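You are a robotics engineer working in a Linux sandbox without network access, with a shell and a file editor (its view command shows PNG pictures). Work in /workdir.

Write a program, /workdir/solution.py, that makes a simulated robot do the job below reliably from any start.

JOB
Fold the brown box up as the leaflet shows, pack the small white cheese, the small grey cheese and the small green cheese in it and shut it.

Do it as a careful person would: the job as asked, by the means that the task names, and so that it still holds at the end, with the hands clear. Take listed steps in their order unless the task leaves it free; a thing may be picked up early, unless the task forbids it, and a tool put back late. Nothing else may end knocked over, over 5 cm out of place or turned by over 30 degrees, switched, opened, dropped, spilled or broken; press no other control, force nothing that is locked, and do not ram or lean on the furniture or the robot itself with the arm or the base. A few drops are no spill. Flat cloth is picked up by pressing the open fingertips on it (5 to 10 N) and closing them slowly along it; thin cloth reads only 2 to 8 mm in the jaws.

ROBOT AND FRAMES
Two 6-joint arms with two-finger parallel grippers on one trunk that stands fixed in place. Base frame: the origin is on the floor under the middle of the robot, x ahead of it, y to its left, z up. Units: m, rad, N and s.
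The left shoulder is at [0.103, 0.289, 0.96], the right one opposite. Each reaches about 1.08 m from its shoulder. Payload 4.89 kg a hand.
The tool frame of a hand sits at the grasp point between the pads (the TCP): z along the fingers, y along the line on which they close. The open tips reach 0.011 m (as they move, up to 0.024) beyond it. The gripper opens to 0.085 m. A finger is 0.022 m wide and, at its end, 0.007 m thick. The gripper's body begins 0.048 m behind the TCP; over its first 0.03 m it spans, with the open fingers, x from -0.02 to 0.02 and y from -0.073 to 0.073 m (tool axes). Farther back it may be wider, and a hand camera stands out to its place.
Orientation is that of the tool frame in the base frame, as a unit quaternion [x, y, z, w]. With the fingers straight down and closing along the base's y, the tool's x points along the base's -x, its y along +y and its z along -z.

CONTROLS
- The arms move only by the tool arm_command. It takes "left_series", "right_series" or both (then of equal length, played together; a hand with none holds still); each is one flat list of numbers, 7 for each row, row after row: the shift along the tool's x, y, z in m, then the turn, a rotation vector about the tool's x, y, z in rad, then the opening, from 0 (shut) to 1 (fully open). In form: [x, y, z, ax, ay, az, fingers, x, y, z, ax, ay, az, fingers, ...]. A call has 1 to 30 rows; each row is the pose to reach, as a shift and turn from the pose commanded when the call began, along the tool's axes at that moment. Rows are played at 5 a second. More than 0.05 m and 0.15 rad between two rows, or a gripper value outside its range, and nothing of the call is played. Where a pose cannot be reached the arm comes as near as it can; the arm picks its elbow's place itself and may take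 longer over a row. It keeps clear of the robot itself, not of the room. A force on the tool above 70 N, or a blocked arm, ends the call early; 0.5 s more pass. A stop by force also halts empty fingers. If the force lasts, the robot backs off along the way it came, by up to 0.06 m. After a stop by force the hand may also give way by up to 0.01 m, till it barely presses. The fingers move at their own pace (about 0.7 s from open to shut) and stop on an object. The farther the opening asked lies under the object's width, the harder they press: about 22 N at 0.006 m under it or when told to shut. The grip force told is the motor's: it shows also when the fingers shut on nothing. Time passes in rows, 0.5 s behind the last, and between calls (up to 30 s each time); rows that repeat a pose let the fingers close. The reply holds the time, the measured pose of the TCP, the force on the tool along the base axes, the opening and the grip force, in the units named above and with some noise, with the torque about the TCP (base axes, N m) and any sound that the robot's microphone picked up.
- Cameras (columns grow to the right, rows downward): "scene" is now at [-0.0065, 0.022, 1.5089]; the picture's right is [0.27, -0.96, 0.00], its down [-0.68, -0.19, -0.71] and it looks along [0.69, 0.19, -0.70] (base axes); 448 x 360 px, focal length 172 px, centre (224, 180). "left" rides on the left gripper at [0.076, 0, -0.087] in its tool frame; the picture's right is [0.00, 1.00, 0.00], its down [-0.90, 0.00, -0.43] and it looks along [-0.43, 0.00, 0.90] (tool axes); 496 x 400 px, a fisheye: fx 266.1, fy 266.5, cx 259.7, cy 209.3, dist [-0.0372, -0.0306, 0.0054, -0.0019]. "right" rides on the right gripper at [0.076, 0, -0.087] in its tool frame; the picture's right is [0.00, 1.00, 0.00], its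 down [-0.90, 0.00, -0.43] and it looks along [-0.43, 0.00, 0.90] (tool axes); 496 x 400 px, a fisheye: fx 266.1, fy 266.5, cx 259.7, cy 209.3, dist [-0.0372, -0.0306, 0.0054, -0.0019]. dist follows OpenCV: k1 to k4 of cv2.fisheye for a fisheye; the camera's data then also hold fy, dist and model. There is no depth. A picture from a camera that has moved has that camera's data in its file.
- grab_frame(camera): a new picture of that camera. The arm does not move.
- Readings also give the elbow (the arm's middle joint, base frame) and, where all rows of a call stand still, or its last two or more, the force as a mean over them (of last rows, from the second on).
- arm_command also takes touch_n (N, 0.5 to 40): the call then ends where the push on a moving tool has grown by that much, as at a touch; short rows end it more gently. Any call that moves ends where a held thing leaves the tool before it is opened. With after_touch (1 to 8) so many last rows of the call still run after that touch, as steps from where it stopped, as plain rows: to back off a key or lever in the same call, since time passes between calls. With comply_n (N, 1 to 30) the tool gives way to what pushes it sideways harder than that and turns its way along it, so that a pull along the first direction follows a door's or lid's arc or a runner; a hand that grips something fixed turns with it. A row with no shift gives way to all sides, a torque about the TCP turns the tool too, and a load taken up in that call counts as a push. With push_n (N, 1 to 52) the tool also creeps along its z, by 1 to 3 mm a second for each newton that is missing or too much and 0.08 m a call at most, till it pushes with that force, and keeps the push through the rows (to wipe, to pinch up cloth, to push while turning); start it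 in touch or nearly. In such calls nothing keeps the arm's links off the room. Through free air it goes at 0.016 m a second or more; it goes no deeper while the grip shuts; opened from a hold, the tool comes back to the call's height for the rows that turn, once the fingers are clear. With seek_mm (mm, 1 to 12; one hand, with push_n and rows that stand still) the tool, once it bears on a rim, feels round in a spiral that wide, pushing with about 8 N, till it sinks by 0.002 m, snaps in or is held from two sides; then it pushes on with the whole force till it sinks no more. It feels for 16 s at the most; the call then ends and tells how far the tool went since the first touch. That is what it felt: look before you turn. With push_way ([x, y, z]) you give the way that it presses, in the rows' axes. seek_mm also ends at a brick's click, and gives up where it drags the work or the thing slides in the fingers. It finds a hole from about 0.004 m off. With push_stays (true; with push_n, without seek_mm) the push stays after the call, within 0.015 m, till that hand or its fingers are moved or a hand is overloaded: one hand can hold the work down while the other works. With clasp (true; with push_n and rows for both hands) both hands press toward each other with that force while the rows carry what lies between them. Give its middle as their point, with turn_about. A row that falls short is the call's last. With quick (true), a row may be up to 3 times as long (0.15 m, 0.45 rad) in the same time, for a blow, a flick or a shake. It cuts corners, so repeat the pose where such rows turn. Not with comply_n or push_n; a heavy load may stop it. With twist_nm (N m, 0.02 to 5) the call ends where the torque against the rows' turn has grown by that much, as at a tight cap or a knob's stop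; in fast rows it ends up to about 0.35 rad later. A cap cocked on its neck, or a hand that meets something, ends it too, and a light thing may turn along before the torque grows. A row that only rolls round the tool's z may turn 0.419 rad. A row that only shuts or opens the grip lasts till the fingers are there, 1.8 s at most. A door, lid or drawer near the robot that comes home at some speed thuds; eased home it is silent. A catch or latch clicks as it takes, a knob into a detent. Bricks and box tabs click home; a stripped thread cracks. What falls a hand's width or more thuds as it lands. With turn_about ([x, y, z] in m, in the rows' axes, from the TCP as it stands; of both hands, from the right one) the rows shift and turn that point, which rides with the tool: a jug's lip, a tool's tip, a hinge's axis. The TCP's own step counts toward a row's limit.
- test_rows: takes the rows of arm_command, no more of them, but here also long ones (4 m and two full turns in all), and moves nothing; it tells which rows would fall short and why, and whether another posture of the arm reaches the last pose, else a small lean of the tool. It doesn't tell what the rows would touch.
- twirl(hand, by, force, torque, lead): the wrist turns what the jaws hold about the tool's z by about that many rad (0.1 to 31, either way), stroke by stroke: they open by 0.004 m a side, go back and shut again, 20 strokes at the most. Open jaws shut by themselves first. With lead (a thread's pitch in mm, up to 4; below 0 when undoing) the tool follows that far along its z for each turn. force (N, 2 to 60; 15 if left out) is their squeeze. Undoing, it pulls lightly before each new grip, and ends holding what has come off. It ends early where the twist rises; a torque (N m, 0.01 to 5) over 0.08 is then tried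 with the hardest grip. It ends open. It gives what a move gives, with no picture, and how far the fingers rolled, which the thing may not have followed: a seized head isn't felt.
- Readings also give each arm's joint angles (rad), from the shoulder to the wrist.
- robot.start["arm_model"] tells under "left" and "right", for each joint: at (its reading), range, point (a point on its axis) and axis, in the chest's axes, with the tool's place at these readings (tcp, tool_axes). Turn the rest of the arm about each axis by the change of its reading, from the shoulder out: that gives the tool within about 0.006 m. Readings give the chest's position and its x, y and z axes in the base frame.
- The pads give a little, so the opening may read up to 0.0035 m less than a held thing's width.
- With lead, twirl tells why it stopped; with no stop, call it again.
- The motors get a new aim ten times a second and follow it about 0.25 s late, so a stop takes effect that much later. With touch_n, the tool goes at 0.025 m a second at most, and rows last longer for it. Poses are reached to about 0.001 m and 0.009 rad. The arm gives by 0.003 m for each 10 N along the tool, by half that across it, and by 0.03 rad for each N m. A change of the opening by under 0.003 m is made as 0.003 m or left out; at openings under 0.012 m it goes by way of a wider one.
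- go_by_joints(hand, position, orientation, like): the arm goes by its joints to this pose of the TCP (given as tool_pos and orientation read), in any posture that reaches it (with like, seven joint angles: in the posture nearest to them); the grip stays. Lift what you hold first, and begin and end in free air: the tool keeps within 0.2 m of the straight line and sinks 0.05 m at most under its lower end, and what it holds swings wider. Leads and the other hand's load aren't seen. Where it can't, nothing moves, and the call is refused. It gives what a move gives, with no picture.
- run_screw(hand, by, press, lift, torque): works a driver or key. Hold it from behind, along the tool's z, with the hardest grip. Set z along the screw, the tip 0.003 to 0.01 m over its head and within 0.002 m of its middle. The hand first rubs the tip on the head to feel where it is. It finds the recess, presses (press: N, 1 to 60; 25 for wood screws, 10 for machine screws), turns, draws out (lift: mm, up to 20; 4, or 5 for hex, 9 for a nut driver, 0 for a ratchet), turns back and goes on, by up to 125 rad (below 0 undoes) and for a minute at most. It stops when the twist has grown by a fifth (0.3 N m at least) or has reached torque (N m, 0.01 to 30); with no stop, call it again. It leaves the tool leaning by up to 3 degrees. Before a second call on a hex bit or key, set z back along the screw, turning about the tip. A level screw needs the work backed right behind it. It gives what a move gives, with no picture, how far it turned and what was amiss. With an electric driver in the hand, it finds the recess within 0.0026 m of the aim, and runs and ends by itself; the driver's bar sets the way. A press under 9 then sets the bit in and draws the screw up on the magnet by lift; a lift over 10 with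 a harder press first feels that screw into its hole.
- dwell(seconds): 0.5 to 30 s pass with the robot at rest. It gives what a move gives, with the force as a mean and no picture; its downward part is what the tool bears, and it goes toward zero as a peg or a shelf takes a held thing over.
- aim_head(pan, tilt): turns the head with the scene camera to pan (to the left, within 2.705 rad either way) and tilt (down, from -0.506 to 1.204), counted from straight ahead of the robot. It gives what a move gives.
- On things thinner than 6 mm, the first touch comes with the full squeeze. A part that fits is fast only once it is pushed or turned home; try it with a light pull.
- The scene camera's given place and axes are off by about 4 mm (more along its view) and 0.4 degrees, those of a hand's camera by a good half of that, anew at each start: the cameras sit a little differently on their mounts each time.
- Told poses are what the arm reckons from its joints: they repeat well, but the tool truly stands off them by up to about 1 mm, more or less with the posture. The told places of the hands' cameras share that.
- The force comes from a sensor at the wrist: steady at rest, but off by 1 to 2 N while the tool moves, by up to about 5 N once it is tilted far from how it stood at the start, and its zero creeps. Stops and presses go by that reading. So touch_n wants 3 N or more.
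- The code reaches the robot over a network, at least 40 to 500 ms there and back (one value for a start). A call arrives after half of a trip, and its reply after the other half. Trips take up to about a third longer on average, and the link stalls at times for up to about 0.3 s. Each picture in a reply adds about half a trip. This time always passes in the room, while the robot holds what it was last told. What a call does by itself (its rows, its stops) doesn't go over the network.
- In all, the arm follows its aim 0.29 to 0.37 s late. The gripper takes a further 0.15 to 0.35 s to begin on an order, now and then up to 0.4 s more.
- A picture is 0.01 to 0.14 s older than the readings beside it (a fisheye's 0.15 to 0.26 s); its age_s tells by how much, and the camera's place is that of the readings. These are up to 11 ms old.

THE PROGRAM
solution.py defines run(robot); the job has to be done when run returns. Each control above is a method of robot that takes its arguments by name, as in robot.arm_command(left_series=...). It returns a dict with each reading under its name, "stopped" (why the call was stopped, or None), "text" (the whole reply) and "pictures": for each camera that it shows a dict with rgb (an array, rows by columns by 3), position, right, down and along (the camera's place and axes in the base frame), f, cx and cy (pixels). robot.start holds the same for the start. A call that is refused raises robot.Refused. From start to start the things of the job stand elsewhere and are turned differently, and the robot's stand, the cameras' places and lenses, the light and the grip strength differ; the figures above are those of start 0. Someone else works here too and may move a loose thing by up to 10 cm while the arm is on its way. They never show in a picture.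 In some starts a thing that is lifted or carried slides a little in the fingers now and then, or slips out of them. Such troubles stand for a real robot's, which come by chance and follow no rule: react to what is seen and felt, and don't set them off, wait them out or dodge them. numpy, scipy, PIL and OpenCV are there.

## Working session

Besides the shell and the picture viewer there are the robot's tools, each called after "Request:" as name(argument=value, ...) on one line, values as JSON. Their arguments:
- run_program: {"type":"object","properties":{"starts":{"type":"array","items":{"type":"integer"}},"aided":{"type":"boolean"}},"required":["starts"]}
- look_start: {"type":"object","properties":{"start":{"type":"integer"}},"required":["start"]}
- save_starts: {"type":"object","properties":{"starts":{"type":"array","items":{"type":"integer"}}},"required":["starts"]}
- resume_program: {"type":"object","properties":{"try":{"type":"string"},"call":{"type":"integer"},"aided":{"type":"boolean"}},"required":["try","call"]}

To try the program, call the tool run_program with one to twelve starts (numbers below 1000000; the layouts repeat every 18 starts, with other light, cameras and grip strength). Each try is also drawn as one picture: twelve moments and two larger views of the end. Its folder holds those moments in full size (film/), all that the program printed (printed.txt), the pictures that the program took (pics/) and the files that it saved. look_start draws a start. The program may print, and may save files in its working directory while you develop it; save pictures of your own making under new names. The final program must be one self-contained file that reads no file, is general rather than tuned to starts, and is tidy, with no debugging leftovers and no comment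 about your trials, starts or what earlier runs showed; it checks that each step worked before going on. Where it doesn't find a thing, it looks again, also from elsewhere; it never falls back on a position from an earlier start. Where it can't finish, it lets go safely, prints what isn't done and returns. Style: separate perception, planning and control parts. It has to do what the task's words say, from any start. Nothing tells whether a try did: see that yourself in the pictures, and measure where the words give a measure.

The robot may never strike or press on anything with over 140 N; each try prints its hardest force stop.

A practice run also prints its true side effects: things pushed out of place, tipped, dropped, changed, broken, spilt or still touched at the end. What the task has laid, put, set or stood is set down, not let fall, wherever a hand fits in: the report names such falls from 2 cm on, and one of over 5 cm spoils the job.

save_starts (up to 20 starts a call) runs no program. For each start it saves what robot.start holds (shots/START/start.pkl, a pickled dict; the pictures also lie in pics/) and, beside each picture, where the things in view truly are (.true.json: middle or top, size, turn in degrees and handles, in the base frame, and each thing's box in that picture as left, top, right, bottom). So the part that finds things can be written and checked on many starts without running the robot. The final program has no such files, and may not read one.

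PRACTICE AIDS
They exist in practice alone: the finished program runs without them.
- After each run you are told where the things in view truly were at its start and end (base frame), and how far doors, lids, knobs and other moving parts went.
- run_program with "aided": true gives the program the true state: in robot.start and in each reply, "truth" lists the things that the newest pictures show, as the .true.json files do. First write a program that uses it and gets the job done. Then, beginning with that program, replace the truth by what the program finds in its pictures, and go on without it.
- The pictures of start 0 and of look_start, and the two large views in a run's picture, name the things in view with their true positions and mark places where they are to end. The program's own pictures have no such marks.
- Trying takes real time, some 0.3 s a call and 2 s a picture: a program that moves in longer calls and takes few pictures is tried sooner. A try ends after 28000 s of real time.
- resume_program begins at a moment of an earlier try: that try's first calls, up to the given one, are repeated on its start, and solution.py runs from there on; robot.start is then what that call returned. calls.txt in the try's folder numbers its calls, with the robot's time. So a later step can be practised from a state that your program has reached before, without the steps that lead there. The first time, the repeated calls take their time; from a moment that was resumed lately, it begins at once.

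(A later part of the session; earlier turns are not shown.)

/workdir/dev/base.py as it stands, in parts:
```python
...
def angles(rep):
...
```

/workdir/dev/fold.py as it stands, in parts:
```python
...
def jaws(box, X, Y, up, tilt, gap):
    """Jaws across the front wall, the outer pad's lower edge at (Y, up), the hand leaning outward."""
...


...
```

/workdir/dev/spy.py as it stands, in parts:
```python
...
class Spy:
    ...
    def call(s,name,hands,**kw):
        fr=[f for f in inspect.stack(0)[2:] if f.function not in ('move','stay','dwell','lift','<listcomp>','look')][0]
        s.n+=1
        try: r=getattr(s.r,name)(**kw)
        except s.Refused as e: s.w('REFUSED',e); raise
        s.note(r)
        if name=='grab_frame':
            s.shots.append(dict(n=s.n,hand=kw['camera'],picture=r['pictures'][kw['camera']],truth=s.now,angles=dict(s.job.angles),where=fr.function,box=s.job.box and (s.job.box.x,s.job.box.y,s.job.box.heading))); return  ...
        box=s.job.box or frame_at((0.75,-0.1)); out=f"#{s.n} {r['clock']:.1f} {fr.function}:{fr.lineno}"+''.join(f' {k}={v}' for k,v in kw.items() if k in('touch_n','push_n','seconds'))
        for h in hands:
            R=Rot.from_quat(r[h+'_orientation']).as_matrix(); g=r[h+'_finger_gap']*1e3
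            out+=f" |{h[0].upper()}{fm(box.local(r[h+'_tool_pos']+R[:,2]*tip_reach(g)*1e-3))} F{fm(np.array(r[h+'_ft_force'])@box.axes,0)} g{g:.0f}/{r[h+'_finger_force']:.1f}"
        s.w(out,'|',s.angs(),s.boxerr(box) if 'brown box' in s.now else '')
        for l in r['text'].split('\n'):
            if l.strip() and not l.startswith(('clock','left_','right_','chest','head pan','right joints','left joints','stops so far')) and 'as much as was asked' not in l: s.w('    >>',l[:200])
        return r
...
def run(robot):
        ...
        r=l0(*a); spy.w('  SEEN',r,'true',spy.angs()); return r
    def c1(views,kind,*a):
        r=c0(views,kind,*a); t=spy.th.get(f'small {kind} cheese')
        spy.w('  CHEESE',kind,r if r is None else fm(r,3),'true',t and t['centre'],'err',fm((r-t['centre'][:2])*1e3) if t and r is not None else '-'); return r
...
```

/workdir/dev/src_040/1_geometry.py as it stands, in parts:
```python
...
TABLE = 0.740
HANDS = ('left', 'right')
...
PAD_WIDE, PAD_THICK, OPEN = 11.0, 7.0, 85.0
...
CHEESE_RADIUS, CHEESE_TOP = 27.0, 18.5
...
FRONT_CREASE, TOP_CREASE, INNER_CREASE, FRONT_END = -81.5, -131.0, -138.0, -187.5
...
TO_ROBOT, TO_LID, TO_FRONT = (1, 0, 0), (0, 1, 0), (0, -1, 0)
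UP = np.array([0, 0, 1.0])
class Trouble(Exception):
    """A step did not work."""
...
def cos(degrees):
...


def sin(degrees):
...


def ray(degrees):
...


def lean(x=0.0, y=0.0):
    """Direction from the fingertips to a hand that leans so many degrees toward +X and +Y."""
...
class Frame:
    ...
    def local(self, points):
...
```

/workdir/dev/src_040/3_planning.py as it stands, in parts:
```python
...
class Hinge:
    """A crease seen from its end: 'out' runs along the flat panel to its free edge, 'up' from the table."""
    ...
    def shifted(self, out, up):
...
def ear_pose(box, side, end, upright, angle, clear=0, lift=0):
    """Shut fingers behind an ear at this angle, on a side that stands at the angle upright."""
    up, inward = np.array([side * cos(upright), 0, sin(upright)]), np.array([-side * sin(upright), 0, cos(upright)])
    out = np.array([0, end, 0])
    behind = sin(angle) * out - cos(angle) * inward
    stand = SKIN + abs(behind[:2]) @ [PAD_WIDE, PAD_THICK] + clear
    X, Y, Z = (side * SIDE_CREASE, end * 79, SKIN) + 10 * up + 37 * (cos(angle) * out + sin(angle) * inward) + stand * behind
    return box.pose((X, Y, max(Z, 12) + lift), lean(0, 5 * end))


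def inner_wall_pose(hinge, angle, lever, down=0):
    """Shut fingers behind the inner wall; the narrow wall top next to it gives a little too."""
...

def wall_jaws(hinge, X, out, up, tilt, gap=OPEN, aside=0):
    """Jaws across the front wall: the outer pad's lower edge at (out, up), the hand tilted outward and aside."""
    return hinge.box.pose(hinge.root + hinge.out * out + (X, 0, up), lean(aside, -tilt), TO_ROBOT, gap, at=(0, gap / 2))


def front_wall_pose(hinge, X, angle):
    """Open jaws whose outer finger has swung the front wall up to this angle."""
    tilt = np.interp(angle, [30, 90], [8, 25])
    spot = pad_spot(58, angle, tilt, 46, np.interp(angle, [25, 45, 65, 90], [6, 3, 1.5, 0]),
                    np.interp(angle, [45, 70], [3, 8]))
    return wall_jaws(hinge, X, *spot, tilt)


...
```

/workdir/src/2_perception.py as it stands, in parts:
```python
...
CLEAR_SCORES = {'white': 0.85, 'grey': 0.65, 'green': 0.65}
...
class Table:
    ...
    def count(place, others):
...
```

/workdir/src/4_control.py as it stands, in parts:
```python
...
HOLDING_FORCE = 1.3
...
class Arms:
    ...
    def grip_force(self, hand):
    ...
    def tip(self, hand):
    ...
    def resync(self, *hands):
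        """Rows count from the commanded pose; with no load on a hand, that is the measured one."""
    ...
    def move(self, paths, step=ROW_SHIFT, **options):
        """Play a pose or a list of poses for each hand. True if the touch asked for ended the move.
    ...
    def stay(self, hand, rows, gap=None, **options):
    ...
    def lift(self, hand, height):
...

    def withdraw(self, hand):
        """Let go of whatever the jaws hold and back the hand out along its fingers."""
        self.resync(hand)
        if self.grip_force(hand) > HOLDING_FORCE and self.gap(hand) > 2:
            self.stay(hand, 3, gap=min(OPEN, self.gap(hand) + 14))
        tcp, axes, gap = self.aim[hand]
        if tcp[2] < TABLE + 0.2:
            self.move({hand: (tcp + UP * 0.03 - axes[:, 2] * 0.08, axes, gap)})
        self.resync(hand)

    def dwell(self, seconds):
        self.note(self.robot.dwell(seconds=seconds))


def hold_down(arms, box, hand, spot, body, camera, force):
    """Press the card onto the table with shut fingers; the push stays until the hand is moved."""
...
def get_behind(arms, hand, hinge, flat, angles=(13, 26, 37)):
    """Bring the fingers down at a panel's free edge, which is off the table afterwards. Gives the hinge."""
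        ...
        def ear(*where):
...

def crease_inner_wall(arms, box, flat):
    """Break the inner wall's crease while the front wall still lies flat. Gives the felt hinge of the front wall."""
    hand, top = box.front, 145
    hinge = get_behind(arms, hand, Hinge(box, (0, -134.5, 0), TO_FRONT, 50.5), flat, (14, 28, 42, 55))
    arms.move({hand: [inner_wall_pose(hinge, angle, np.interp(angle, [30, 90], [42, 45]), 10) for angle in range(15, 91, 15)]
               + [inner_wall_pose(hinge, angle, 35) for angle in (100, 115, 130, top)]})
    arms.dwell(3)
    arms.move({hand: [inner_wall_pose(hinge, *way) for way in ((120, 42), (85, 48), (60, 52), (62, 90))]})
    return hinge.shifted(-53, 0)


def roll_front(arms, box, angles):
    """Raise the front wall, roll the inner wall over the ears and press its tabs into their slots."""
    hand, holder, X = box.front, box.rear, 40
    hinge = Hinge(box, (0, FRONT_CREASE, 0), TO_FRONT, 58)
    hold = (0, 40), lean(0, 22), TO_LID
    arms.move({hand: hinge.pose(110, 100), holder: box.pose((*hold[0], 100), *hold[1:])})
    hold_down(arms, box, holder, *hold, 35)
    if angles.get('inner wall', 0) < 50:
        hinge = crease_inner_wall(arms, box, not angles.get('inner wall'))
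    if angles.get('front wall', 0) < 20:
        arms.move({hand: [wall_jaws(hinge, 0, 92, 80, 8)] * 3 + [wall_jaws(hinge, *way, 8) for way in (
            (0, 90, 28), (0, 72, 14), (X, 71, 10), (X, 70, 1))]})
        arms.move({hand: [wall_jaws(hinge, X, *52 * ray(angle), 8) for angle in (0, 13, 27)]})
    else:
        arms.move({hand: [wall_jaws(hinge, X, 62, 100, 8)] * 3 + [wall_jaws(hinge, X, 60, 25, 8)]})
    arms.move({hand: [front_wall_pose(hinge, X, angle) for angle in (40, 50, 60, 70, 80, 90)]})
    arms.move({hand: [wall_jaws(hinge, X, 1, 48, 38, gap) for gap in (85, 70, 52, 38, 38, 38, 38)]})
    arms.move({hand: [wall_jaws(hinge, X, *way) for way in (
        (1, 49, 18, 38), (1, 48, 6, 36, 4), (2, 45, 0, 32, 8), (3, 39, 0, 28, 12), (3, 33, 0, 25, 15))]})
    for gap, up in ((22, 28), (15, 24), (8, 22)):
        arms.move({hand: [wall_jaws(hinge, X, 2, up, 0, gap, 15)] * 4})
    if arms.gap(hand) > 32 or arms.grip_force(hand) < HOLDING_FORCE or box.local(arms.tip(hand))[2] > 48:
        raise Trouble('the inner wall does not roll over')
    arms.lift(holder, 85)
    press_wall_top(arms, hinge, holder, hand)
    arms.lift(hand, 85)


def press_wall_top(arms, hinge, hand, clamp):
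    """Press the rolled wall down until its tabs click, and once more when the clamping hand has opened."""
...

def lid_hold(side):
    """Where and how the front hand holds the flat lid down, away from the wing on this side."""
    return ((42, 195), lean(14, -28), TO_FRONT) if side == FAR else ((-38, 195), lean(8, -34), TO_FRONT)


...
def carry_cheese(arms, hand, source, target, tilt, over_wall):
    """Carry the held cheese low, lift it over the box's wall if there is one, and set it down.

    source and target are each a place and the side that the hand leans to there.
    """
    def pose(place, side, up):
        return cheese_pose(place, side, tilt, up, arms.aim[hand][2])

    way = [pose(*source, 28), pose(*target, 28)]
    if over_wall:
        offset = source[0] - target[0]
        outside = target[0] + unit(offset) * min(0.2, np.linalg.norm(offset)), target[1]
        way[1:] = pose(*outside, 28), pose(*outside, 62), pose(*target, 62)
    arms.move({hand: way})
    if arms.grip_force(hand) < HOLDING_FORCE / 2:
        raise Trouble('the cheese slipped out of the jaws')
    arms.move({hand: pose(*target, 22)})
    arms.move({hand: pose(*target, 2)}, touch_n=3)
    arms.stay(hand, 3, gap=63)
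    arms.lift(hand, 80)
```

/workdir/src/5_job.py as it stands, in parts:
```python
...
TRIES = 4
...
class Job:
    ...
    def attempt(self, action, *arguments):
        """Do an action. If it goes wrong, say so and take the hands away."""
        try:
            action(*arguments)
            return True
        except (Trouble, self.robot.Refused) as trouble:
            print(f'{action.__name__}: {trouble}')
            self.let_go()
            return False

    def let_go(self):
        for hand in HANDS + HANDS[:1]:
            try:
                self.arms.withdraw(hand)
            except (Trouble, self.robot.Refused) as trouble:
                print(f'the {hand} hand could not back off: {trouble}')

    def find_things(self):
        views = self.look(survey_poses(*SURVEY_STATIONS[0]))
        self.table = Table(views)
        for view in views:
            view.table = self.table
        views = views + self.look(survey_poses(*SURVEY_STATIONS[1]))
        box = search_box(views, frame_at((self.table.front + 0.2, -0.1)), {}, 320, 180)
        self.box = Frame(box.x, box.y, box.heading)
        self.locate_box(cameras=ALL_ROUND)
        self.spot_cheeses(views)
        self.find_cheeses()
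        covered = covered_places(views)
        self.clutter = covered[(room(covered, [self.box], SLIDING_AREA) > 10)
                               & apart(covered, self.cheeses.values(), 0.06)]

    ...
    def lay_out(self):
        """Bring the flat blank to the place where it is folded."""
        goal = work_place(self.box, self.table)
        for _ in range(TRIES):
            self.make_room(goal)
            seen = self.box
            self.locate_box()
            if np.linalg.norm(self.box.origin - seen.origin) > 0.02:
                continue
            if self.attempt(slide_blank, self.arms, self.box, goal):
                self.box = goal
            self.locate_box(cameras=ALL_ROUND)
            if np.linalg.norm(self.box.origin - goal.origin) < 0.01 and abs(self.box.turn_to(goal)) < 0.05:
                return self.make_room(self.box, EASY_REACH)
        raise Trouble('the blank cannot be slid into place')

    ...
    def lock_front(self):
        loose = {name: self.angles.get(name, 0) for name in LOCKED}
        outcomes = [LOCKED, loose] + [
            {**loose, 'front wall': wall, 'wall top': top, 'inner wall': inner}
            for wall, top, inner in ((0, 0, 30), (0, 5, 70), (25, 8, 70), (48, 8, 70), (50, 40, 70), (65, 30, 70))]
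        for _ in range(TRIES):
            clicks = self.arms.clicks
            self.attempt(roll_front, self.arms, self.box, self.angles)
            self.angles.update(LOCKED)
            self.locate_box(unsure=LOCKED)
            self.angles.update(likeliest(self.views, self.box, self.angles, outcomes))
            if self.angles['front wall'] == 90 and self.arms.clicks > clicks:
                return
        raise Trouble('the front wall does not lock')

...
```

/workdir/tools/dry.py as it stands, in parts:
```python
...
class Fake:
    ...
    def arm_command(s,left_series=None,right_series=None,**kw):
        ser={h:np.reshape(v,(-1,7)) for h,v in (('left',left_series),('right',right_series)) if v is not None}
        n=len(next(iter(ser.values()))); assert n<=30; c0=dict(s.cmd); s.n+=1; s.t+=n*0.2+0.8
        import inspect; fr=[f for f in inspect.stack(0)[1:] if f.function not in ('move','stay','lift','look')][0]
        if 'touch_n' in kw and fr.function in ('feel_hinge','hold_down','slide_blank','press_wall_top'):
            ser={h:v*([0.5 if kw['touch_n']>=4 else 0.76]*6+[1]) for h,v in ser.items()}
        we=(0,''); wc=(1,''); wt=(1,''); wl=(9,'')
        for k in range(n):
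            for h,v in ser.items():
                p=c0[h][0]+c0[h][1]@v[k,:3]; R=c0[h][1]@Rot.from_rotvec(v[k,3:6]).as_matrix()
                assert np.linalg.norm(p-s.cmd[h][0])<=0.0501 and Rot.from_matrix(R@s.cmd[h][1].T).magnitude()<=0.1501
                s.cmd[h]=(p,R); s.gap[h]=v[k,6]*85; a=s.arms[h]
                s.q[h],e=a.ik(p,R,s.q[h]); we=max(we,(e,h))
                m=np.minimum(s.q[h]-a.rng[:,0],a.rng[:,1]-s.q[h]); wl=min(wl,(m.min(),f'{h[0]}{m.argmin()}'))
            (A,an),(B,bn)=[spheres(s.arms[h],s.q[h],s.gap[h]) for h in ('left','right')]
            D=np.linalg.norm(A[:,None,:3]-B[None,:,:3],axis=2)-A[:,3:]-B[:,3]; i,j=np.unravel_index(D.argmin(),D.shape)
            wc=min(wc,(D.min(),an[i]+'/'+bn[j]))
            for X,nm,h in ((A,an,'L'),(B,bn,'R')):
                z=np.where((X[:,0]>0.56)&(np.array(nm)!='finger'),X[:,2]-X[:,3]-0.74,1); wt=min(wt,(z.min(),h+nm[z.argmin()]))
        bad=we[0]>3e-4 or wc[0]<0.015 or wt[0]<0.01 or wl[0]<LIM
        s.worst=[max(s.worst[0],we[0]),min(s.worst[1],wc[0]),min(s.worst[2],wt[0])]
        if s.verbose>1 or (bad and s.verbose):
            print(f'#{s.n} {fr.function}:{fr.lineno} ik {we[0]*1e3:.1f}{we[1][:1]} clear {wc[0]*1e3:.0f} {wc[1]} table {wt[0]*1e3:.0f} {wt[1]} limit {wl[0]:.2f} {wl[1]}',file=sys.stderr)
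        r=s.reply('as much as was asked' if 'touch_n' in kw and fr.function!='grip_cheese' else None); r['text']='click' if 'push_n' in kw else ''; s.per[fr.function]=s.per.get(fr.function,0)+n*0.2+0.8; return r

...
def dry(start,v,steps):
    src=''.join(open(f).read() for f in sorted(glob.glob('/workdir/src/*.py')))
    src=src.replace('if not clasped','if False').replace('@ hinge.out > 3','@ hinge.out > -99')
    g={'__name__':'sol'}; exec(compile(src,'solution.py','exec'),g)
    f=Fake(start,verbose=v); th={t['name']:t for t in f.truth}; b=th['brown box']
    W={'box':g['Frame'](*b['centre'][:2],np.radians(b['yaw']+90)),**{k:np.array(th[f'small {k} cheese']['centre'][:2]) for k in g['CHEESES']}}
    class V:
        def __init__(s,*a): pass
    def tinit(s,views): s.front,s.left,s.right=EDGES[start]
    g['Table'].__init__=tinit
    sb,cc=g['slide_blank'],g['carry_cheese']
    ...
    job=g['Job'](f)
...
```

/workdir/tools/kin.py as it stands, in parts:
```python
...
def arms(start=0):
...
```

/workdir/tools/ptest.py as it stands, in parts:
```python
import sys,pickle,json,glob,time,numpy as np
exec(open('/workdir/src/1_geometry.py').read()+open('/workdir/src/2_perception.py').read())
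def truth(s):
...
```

```bash
cd /workdir; python3 - <<'E'
def sub(f,a,b):
    s=open(f).read(); assert s.count(a)==1,(f,a,s.count(a)); open(f,'w').write(s.replace(a,b))
P,L,C,J='src/2_perception.py','src/3_planning.py','src/4_control.py','src/5_job.py'
s=open(C).read()
a=s.index('    def withdraw(self, hand):'); b=s.index('    def dwell(self, seconds):')
s=s[:a]+'''    def set_down(self, hand):
        """Lower a hand until what it holds stands on something."""
        tcp, axes, gap = self.aim[hand]
        height = self.tip(hand)[2] - abs(axes[2, 0]) * PAD_WIDE * 1e-3 - TABLE
        self.move({hand: (tcp - UP * (height - 0.002), axes, gap)}, touch_n=3)

    def withdraw(self, hand):
        """Let go of whatever the jaws hold and back the hand out along its fingers. False if it is blocked."""
        try:
            self.resync(hand)
            if self.grip_force(hand) > HOLDING_FORCE and self.gap(hand) > 2:
                if abs(self.gap(hand) - 2 * CHEESE_RADIUS) < 6:
                    self.set_down(hand)
                self.stay(hand, 3, gap=min(OPEN, self.gap(hand) + 14))
            tcp, axes, gap = self.aim[hand]
            if tcp[2] < TABLE + 0.2:
                self.move({hand: (tcp + UP * 0.03 - axes[:, 2] * 0.08, axes, gap)})
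            self.resync(hand)
            return True
        except (Trouble, self.robot.Refused):
            return False

'''+s[b:]
open(C,'w').write(s)
sub(C,'''    arms.move({hand: pose(*target, 2)}, touch_n=3)
''','''    arms.set_down(hand)
''')
s=open(J).read()
a=s.index('    def let_go(self):'); b=s.index('    def find_things(self):')
s=s[:a]+'''    def let_go(self):
        """Back both hands off. One that is blocked tries again when the other has gone."""
        for hand in [hand for hand in HANDS if not self.arms.withdraw(hand)]:
            if not self.arms.withdraw(hand):
                print(f'The {hand} hand cannot back off.')

'''+s[b:]
open(J,'w').write(s)
sub(J,"print(f'{action.__name__}: {trouble}')","print(f'Setback: {trouble}.')")
E
awk 'length>120{print FILENAME":"FNR": "$0}' src/*.py
```

```text
src/3_planning.py:184:     X, Y, Z = (side * SIDE_CREASE, end * 79, SKIN) + 10 * up + 37 * (cos(angle) * out + sin(angle) * inward) + stand * behind
src/4_control.py:232:         arms.move({hand: [ear(0, 30, 65), ear(0, 30), *map(ear, range(0, 91, 15)), *map(ear, np.linspace(105, top, 5))]})
src/4_control.py:242:     arms.move({hand: [inner_wall_pose(hinge, angle, np.interp(angle, [30, 90], [42, 45]), 10) for angle in range(15, 91, 15)]
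```

```bash
cd /workdir; python3 - <<'E'
def sub(f,a,b):
    s=open(f).read(); assert s.count(a)==1,(f,a,s.count(a)); open(f,'w').write(s.replace(a,b))
P,L,C,J='src/2_perception.py','src/3_planning.py','src/4_control.py','src/5_job.py'
sub(L,'''    behind = sin(angle) * out - cos(angle) * inward
''','''    along, behind = cos(angle) * out + sin(angle) * inward, sin(angle) * out - cos(angle) * inward
''')
sub(L,'37 * (cos(angle) * out + sin(angle) * inward) + stand','37 * along + stand')
sub(C,'''        arms.move({hand: [ear(0, 30, 65), ear(0, 30), *map(ear, range(0, 91, 15)), *map(ear, np.linspace(105, top, 5))]})
''','''        arms.move({hand: [ear(0, 30, 65), ear(0, 30), *map(ear, (*range(0, 91, 15), *np.linspace(105, top, 5)))]})
''')
s=open(C).read()
a=s.index('def crease_inner_wall('); b=s.index('def lid_hold(side):')
s=s[:a]+'''def crease_inner_wall(arms, box, flat):
    """Break the inner wall's crease while the front wall still lies flat. Gives the felt hinge of the front wall."""
    hand = box.front
    hinge = get_behind(arms, hand, Hinge(box, (0, -134.5, 0), TO_FRONT, 50.5), flat, (14, 28, 42, 55))
    by_edge = [(angle, np.interp(angle, [30, 90], [42, 45]), 10) for angle in range(15, 91, 15)]
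    by_face = [(angle, 35) for angle in (100, 115, 130, 145)]
    arms.move({hand: [inner_wall_pose(hinge, *way) for way in by_edge + by_face]})
    arms.dwell(3)
    arms.move({hand: [inner_wall_pose(hinge, *way) for way in ((120, 42), (85, 48), (60, 52), (62, 90))]})
    return hinge.shifted(-53, 0)


def raise_front_wall(arms, hand, hinge, flat):
    """Swing the front wall up with the outer finger. The inner finger comes down between the ears."""
    if flat:
        arms.move({hand: [wall_jaws(hinge, 92, 80, 8, X=0)] * 3 + [
            wall_jaws(hinge, 90, 28, 8, X=0), wall_jaws(hinge, 72, 14, 8, X=0), wall_jaws(hinge, 71, 10, 8),
            wall_jaws(hinge, 70, 1, 8)]})
        arms.move({hand: [wall_jaws(hinge, *52 * ray(angle), 8) for angle in (0, 13, 27)]})
    else:
        arms.move({hand: [wall_jaws(hinge, 62, 100, 8)] * 3 + [wall_jaws(hinge, 60, 25, 8)]})
    arms.move({hand: [front_wall_pose(hinge, angle) for angle in (40, 50, 60, 70, 80, 90)]})


def roll_inner_wall(arms, hand, hinge):
    """Push the inner wall down over the ears with the inner finger, and clamp both walls in the jaws."""
    arms.move({hand: [wall_jaws(hinge, 1, 48, 38, gap) for gap in (85, 70, 52, 38, 38, 38, 38)]})
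    arms.move({hand: [wall_jaws(hinge, *way) for way in (
        (1, 49, 18, 38), (1, 48, 6, 36, 4), (2, 45, 0, 32, 8), (3, 39, 0, 28, 12), (3, 33, 0, 25, 15))]})
    for gap, up in ((22, 28), (15, 24), (8, 22)):
        arms.move({hand: [wall_jaws(hinge, 2, up, 0, gap, 15)] * 4})
    if arms.gap(hand) > 32 or arms.grip_force(hand) < HOLDING_FORCE or hinge.box.local(arms.tip(hand))[2] > 48:
        raise Trouble('the inner wall does not roll over')


def press_wall_top(arms, hinge, hand, clamp):
    """Press the rolled wall down until its tabs click, and once more when the clamping hand has opened."""
    clicks = arms.clicks
    arms.move({hand: [wall_top_pose(hinge, *way) for way in ((95, -80, 10), (72,), (62,))]})
    arms.resync(hand)
    arms.move({hand: wall_top_pose(hinge, 45)}, touch_n=5)
    for force in (25, 40, 50, 52, 52):
        if arms.clicks < clicks + 2:
            arms.stay(hand, 6, push_n=force)
    arms.stay(clamp, 3, gap=30)
    arms.stay(hand, 8, push_n=50)
    arms.lift(hand, 45)
    arms.move({hand: [wall_top_pose(hinge, 95, -80, 10), wall_top_pose(hinge, 110, -140, 10)]})


def roll_front(arms, box, angles):
    """Raise the front wall, roll the inner wall over the ears and press its tabs into their slots."""
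    hand, holder = box.front, box.rear
    hinge = Hinge(box, (0, FRONT_CREASE, 0), TO_FRONT, 58)
    hold = (0, 40), lean(0, 22), TO_LID
    arms.move({hand: hinge.pose(110, 100), holder: box.pose((*hold[0], 100), *hold[1:])})
    hold_down(arms, box, holder, *hold, 35)
    if angles.get('inner wall', 0) < 50:
        hinge = crease_inner_wall(arms, box, not angles.get('inner wall'))
    raise_front_wall(arms, hand, hinge, angles.get('front wall', 0) < 20)
    roll_inner_wall(arms, hand, hinge)
    arms.lift(holder, 85)
    press_wall_top(arms, hinge, holder, hand)
    arms.lift(hand, 85)


'''+s[b:]
open(C,'w').write(s)
sub(L,'def wall_jaws(hinge, X, out, up, tilt, gap=OPEN, aside=0):','def wall_jaws(hinge, out, up, tilt, gap=OPEN, aside=0, X=40):')
sub(L,'def front_wall_pose(hinge, X, angle):','def front_wall_pose(hinge, angle):')
sub(L,'''    return wall_jaws(hinge, X, *spot, tilt)
''','''    return wall_jaws(hinge, *spot, tilt)


def wall_top_pose(hinge, up, out=-3.5, tilt=0):
    """Shut fingers over the top of the rolled wall, leaning away from the jaws that clamp it."""
    return hinge.box.pose(hinge.root + hinge.out * out + (-42, 0, up), lean(-11.5, tilt), TO_LID)
''')
sub(J,'''        for _ in range(TRIES):
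            clicks = self.arms.clicks
            self.attempt(roll_front''','''        clicks = self.arms.clicks
        for _ in range(TRIES):
            self.attempt(roll_front''')
E
awk 'length>120{print FILENAME":"FNR": "$0}' src/*.py
sed -i "s/    src=src.replace('if not clasped','if False')/    src=src.replace('if not clasped','if False').replace(\"raise Trouble('the inner wall does not roll over')\",'pass')/; s/('move','stay','lift','look')/('move','stay','lift','look','set_down')/" tools/dry.py
sed -i "s/('move','stay','dwell','lift','<listcomp>','look')/('move','stay','dwell','lift','<listcomp>','look','note')/; s/def c1(views,kind,\*a):/def c1(views,kind,*a,**k):/; s/r=c0(views,kind,\*a)/r=c0(views,kind,*a,**k)/" dev/spy.py
LIM=0.25 python3 tools/dry.py all 1 2>&1 | cut -c1-110
```

```text
   left white [0.68 0.22]->[0.68 0.28] tilt 12
   left grey [0.8  0.31]->[0.81 0.33] tilt 12
start 0 calls 278 time 494 worst [ 0.1 21.4 39.3] {'find_things': 5, 'locate_box': 80, 'shift_cheese': 4, 'pic
start 1 calls 252 time 458 worst [ 0.1 21.5 39.3] {'find_things': 4, 'locate_box': 79, 'slide_blank': 11, 'rai
   left white [0.72 0.05]->[0.72 0.17] tilt 12
   left grey [0.86 0.13]->[0.91 0.17] tilt 12
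start 2 calls 278 time 493 worst [ 0.1 21.5 39.3] {'find_things': 4, 'locate_box': 81, 'shift_cheese': 4, 'pic
   left white [0.65 0.22]->[0.65 0.27] tilt 12
   left grey [0.95 0.07]->[0.82 0.17] tilt 15
start 3 calls 278 time 496 worst [ 0.1 21.9 39.3] {'find_things': 5, 'locate_box': 81, 'shift_cheese': 4, 'pic
   left white [0.76 0.2 ]->[0.73 0.22] tilt 12
start 4 calls 265 time 476 worst [ 0.1 21.7 39.3] {'find_things': 4, 'locate_box': 81, 'shift_cheese': 2, 'pic
   left grey [0.74 0.11]->[0.73 0.17] tilt 12
   left green [0.94 0.  ]->[0.94 0.17] tilt 19
   left white [1.05 0.16]->[0.95 0.27] tilt 31
start 5 calls 291 time 511 worst [ 0.1 21.5 39.3] {'find_things': 4, 'locate_box': 81, 'shift_cheese': 5, 'pic
   left green [1.05 0.08]->[0.9  0.23] tilt 37
start 6 calls 265 time 474 worst [ 0.1 21.8 33.8] {'find_things': 4, 'locate_box': 79, 'slide_blank': 11, 'shi
   left grey [0.86 0.14]->[0.86 0.17] tilt 12
start 7 calls 265 time 474 worst [ 0.1 21.6 39.3] {'find_things': 4, 'locate_box': 80, 'shift_cheese': 2, 'pic
   right white [0.88 0.2 ]->[ 0.7  -0.46] tilt 31
   right grey [1.   0.02]->[ 0.96 -0.2 ] tilt 35
   left green [0.99 0.12]->[ 0.85 -0.22] tilt 28
#73 raise_side:897 ik 0.1l clear 49 elbow/w3 table 139 Lcam limit 0.22 l2
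#149 press_wall_top:965 ik 0.0l clear 46 w2/w3 table 88 Rpalm limit 0.25 l2
start 8 calls 291 time 526 worst [ 0.1 25.2 38.6] {'find_things': 4, 'locate_box': 81, 'shift_cheese': 9, 'pic
   left white [0.98 0.03]->[0.87 0.18] tilt 23
start 9 calls 265 time 474 worst [ 0.1 21.5 39.3] {'find_things': 5, 'locate_box': 80, 'shift_cheese': 2, 'pic
   left green [0.8  0.21]->[0.83 0.25] tilt 12
start 10 calls 265 time 479 worst [ 0.1 21.9 39.3] {'find_things': 5, 'locate_box': 82, 'shift_cheese': 3, 'pi
   left white [0.82 0.15]->[0.82 0.17] tilt 12
   right grey [ 0.97 -0.11]->[0.72 0.17] tilt 15
   right green [ 1.03 -0.02]->[0.81 0.27] tilt 38
start 11 calls 291 time 512 worst [ 0.1 21.9 31.9] {'find_things': 4, 'locate_box': 79, 'shift_cheese': 6, 'pi
   left grey [0.72 0.1 ]->[0.72 0.17] tilt 12
   left green [0.94 0.04]->[0.91 0.24] tilt 16
start 12 calls 278 time 495 worst [ 0.1 21.6 39.3] {'find_things': 5, 'locate_box': 82, 'shift_cheese': 3, 'pi
   left white [ 0.68 -0.02]->[0.68 0.17] tilt 12
   left green [0.89 0.1 ]->[0.89 0.17] tilt 12
   left grey [ 0.89 -0.04]->[0.79 0.17] tilt 12
start 13 calls 291 time 508 worst [ 0.1 21.8 39.3] {'find_things': 4, 'locate_box': 81, 'shift_cheese': 4, 'pi
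start 14 calls 252 time 456 worst [ 0.1 21.5 39.3] {'find_things': 5, 'locate_box': 79, 'slide_blank': 11, 'ra
   left white [0.67 0.12]->[0.68 0.17] tilt 12
   left green [0.99 0.05]->[0.9  0.25] tilt 25
start 15 calls 278 time 493 worst [ 0.1 21.9 39.3] {'find_things': 4, 'locate_box': 80, 'shift_cheese': 4, 'pi
   left grey [0.87 0.13]->[0.87 0.17] tilt 12
   left green [0.99 0.13]->[0.91 0.26] tilt 19
start 16 calls 278 time 494 worst [ 0.1 21.6 39.3] {'find_things': 4, 'locate_box': 81, 'shift_cheese': 4, 'pi
   left green [0.61 0.05]->[0.65 0.23] tilt 12
   left grey [0.76 0.04]->[0.81 0.17] tilt 12
start 17 calls 278 time 495 worst [ 0.1 21.6 39.3] {'find_things': 5, 'locate_box': 81, 'shift_cheese': 3, 'pi
```

```bash
cd /workdir; python3 tools/build.py dev
```

```text
1425 lines
```

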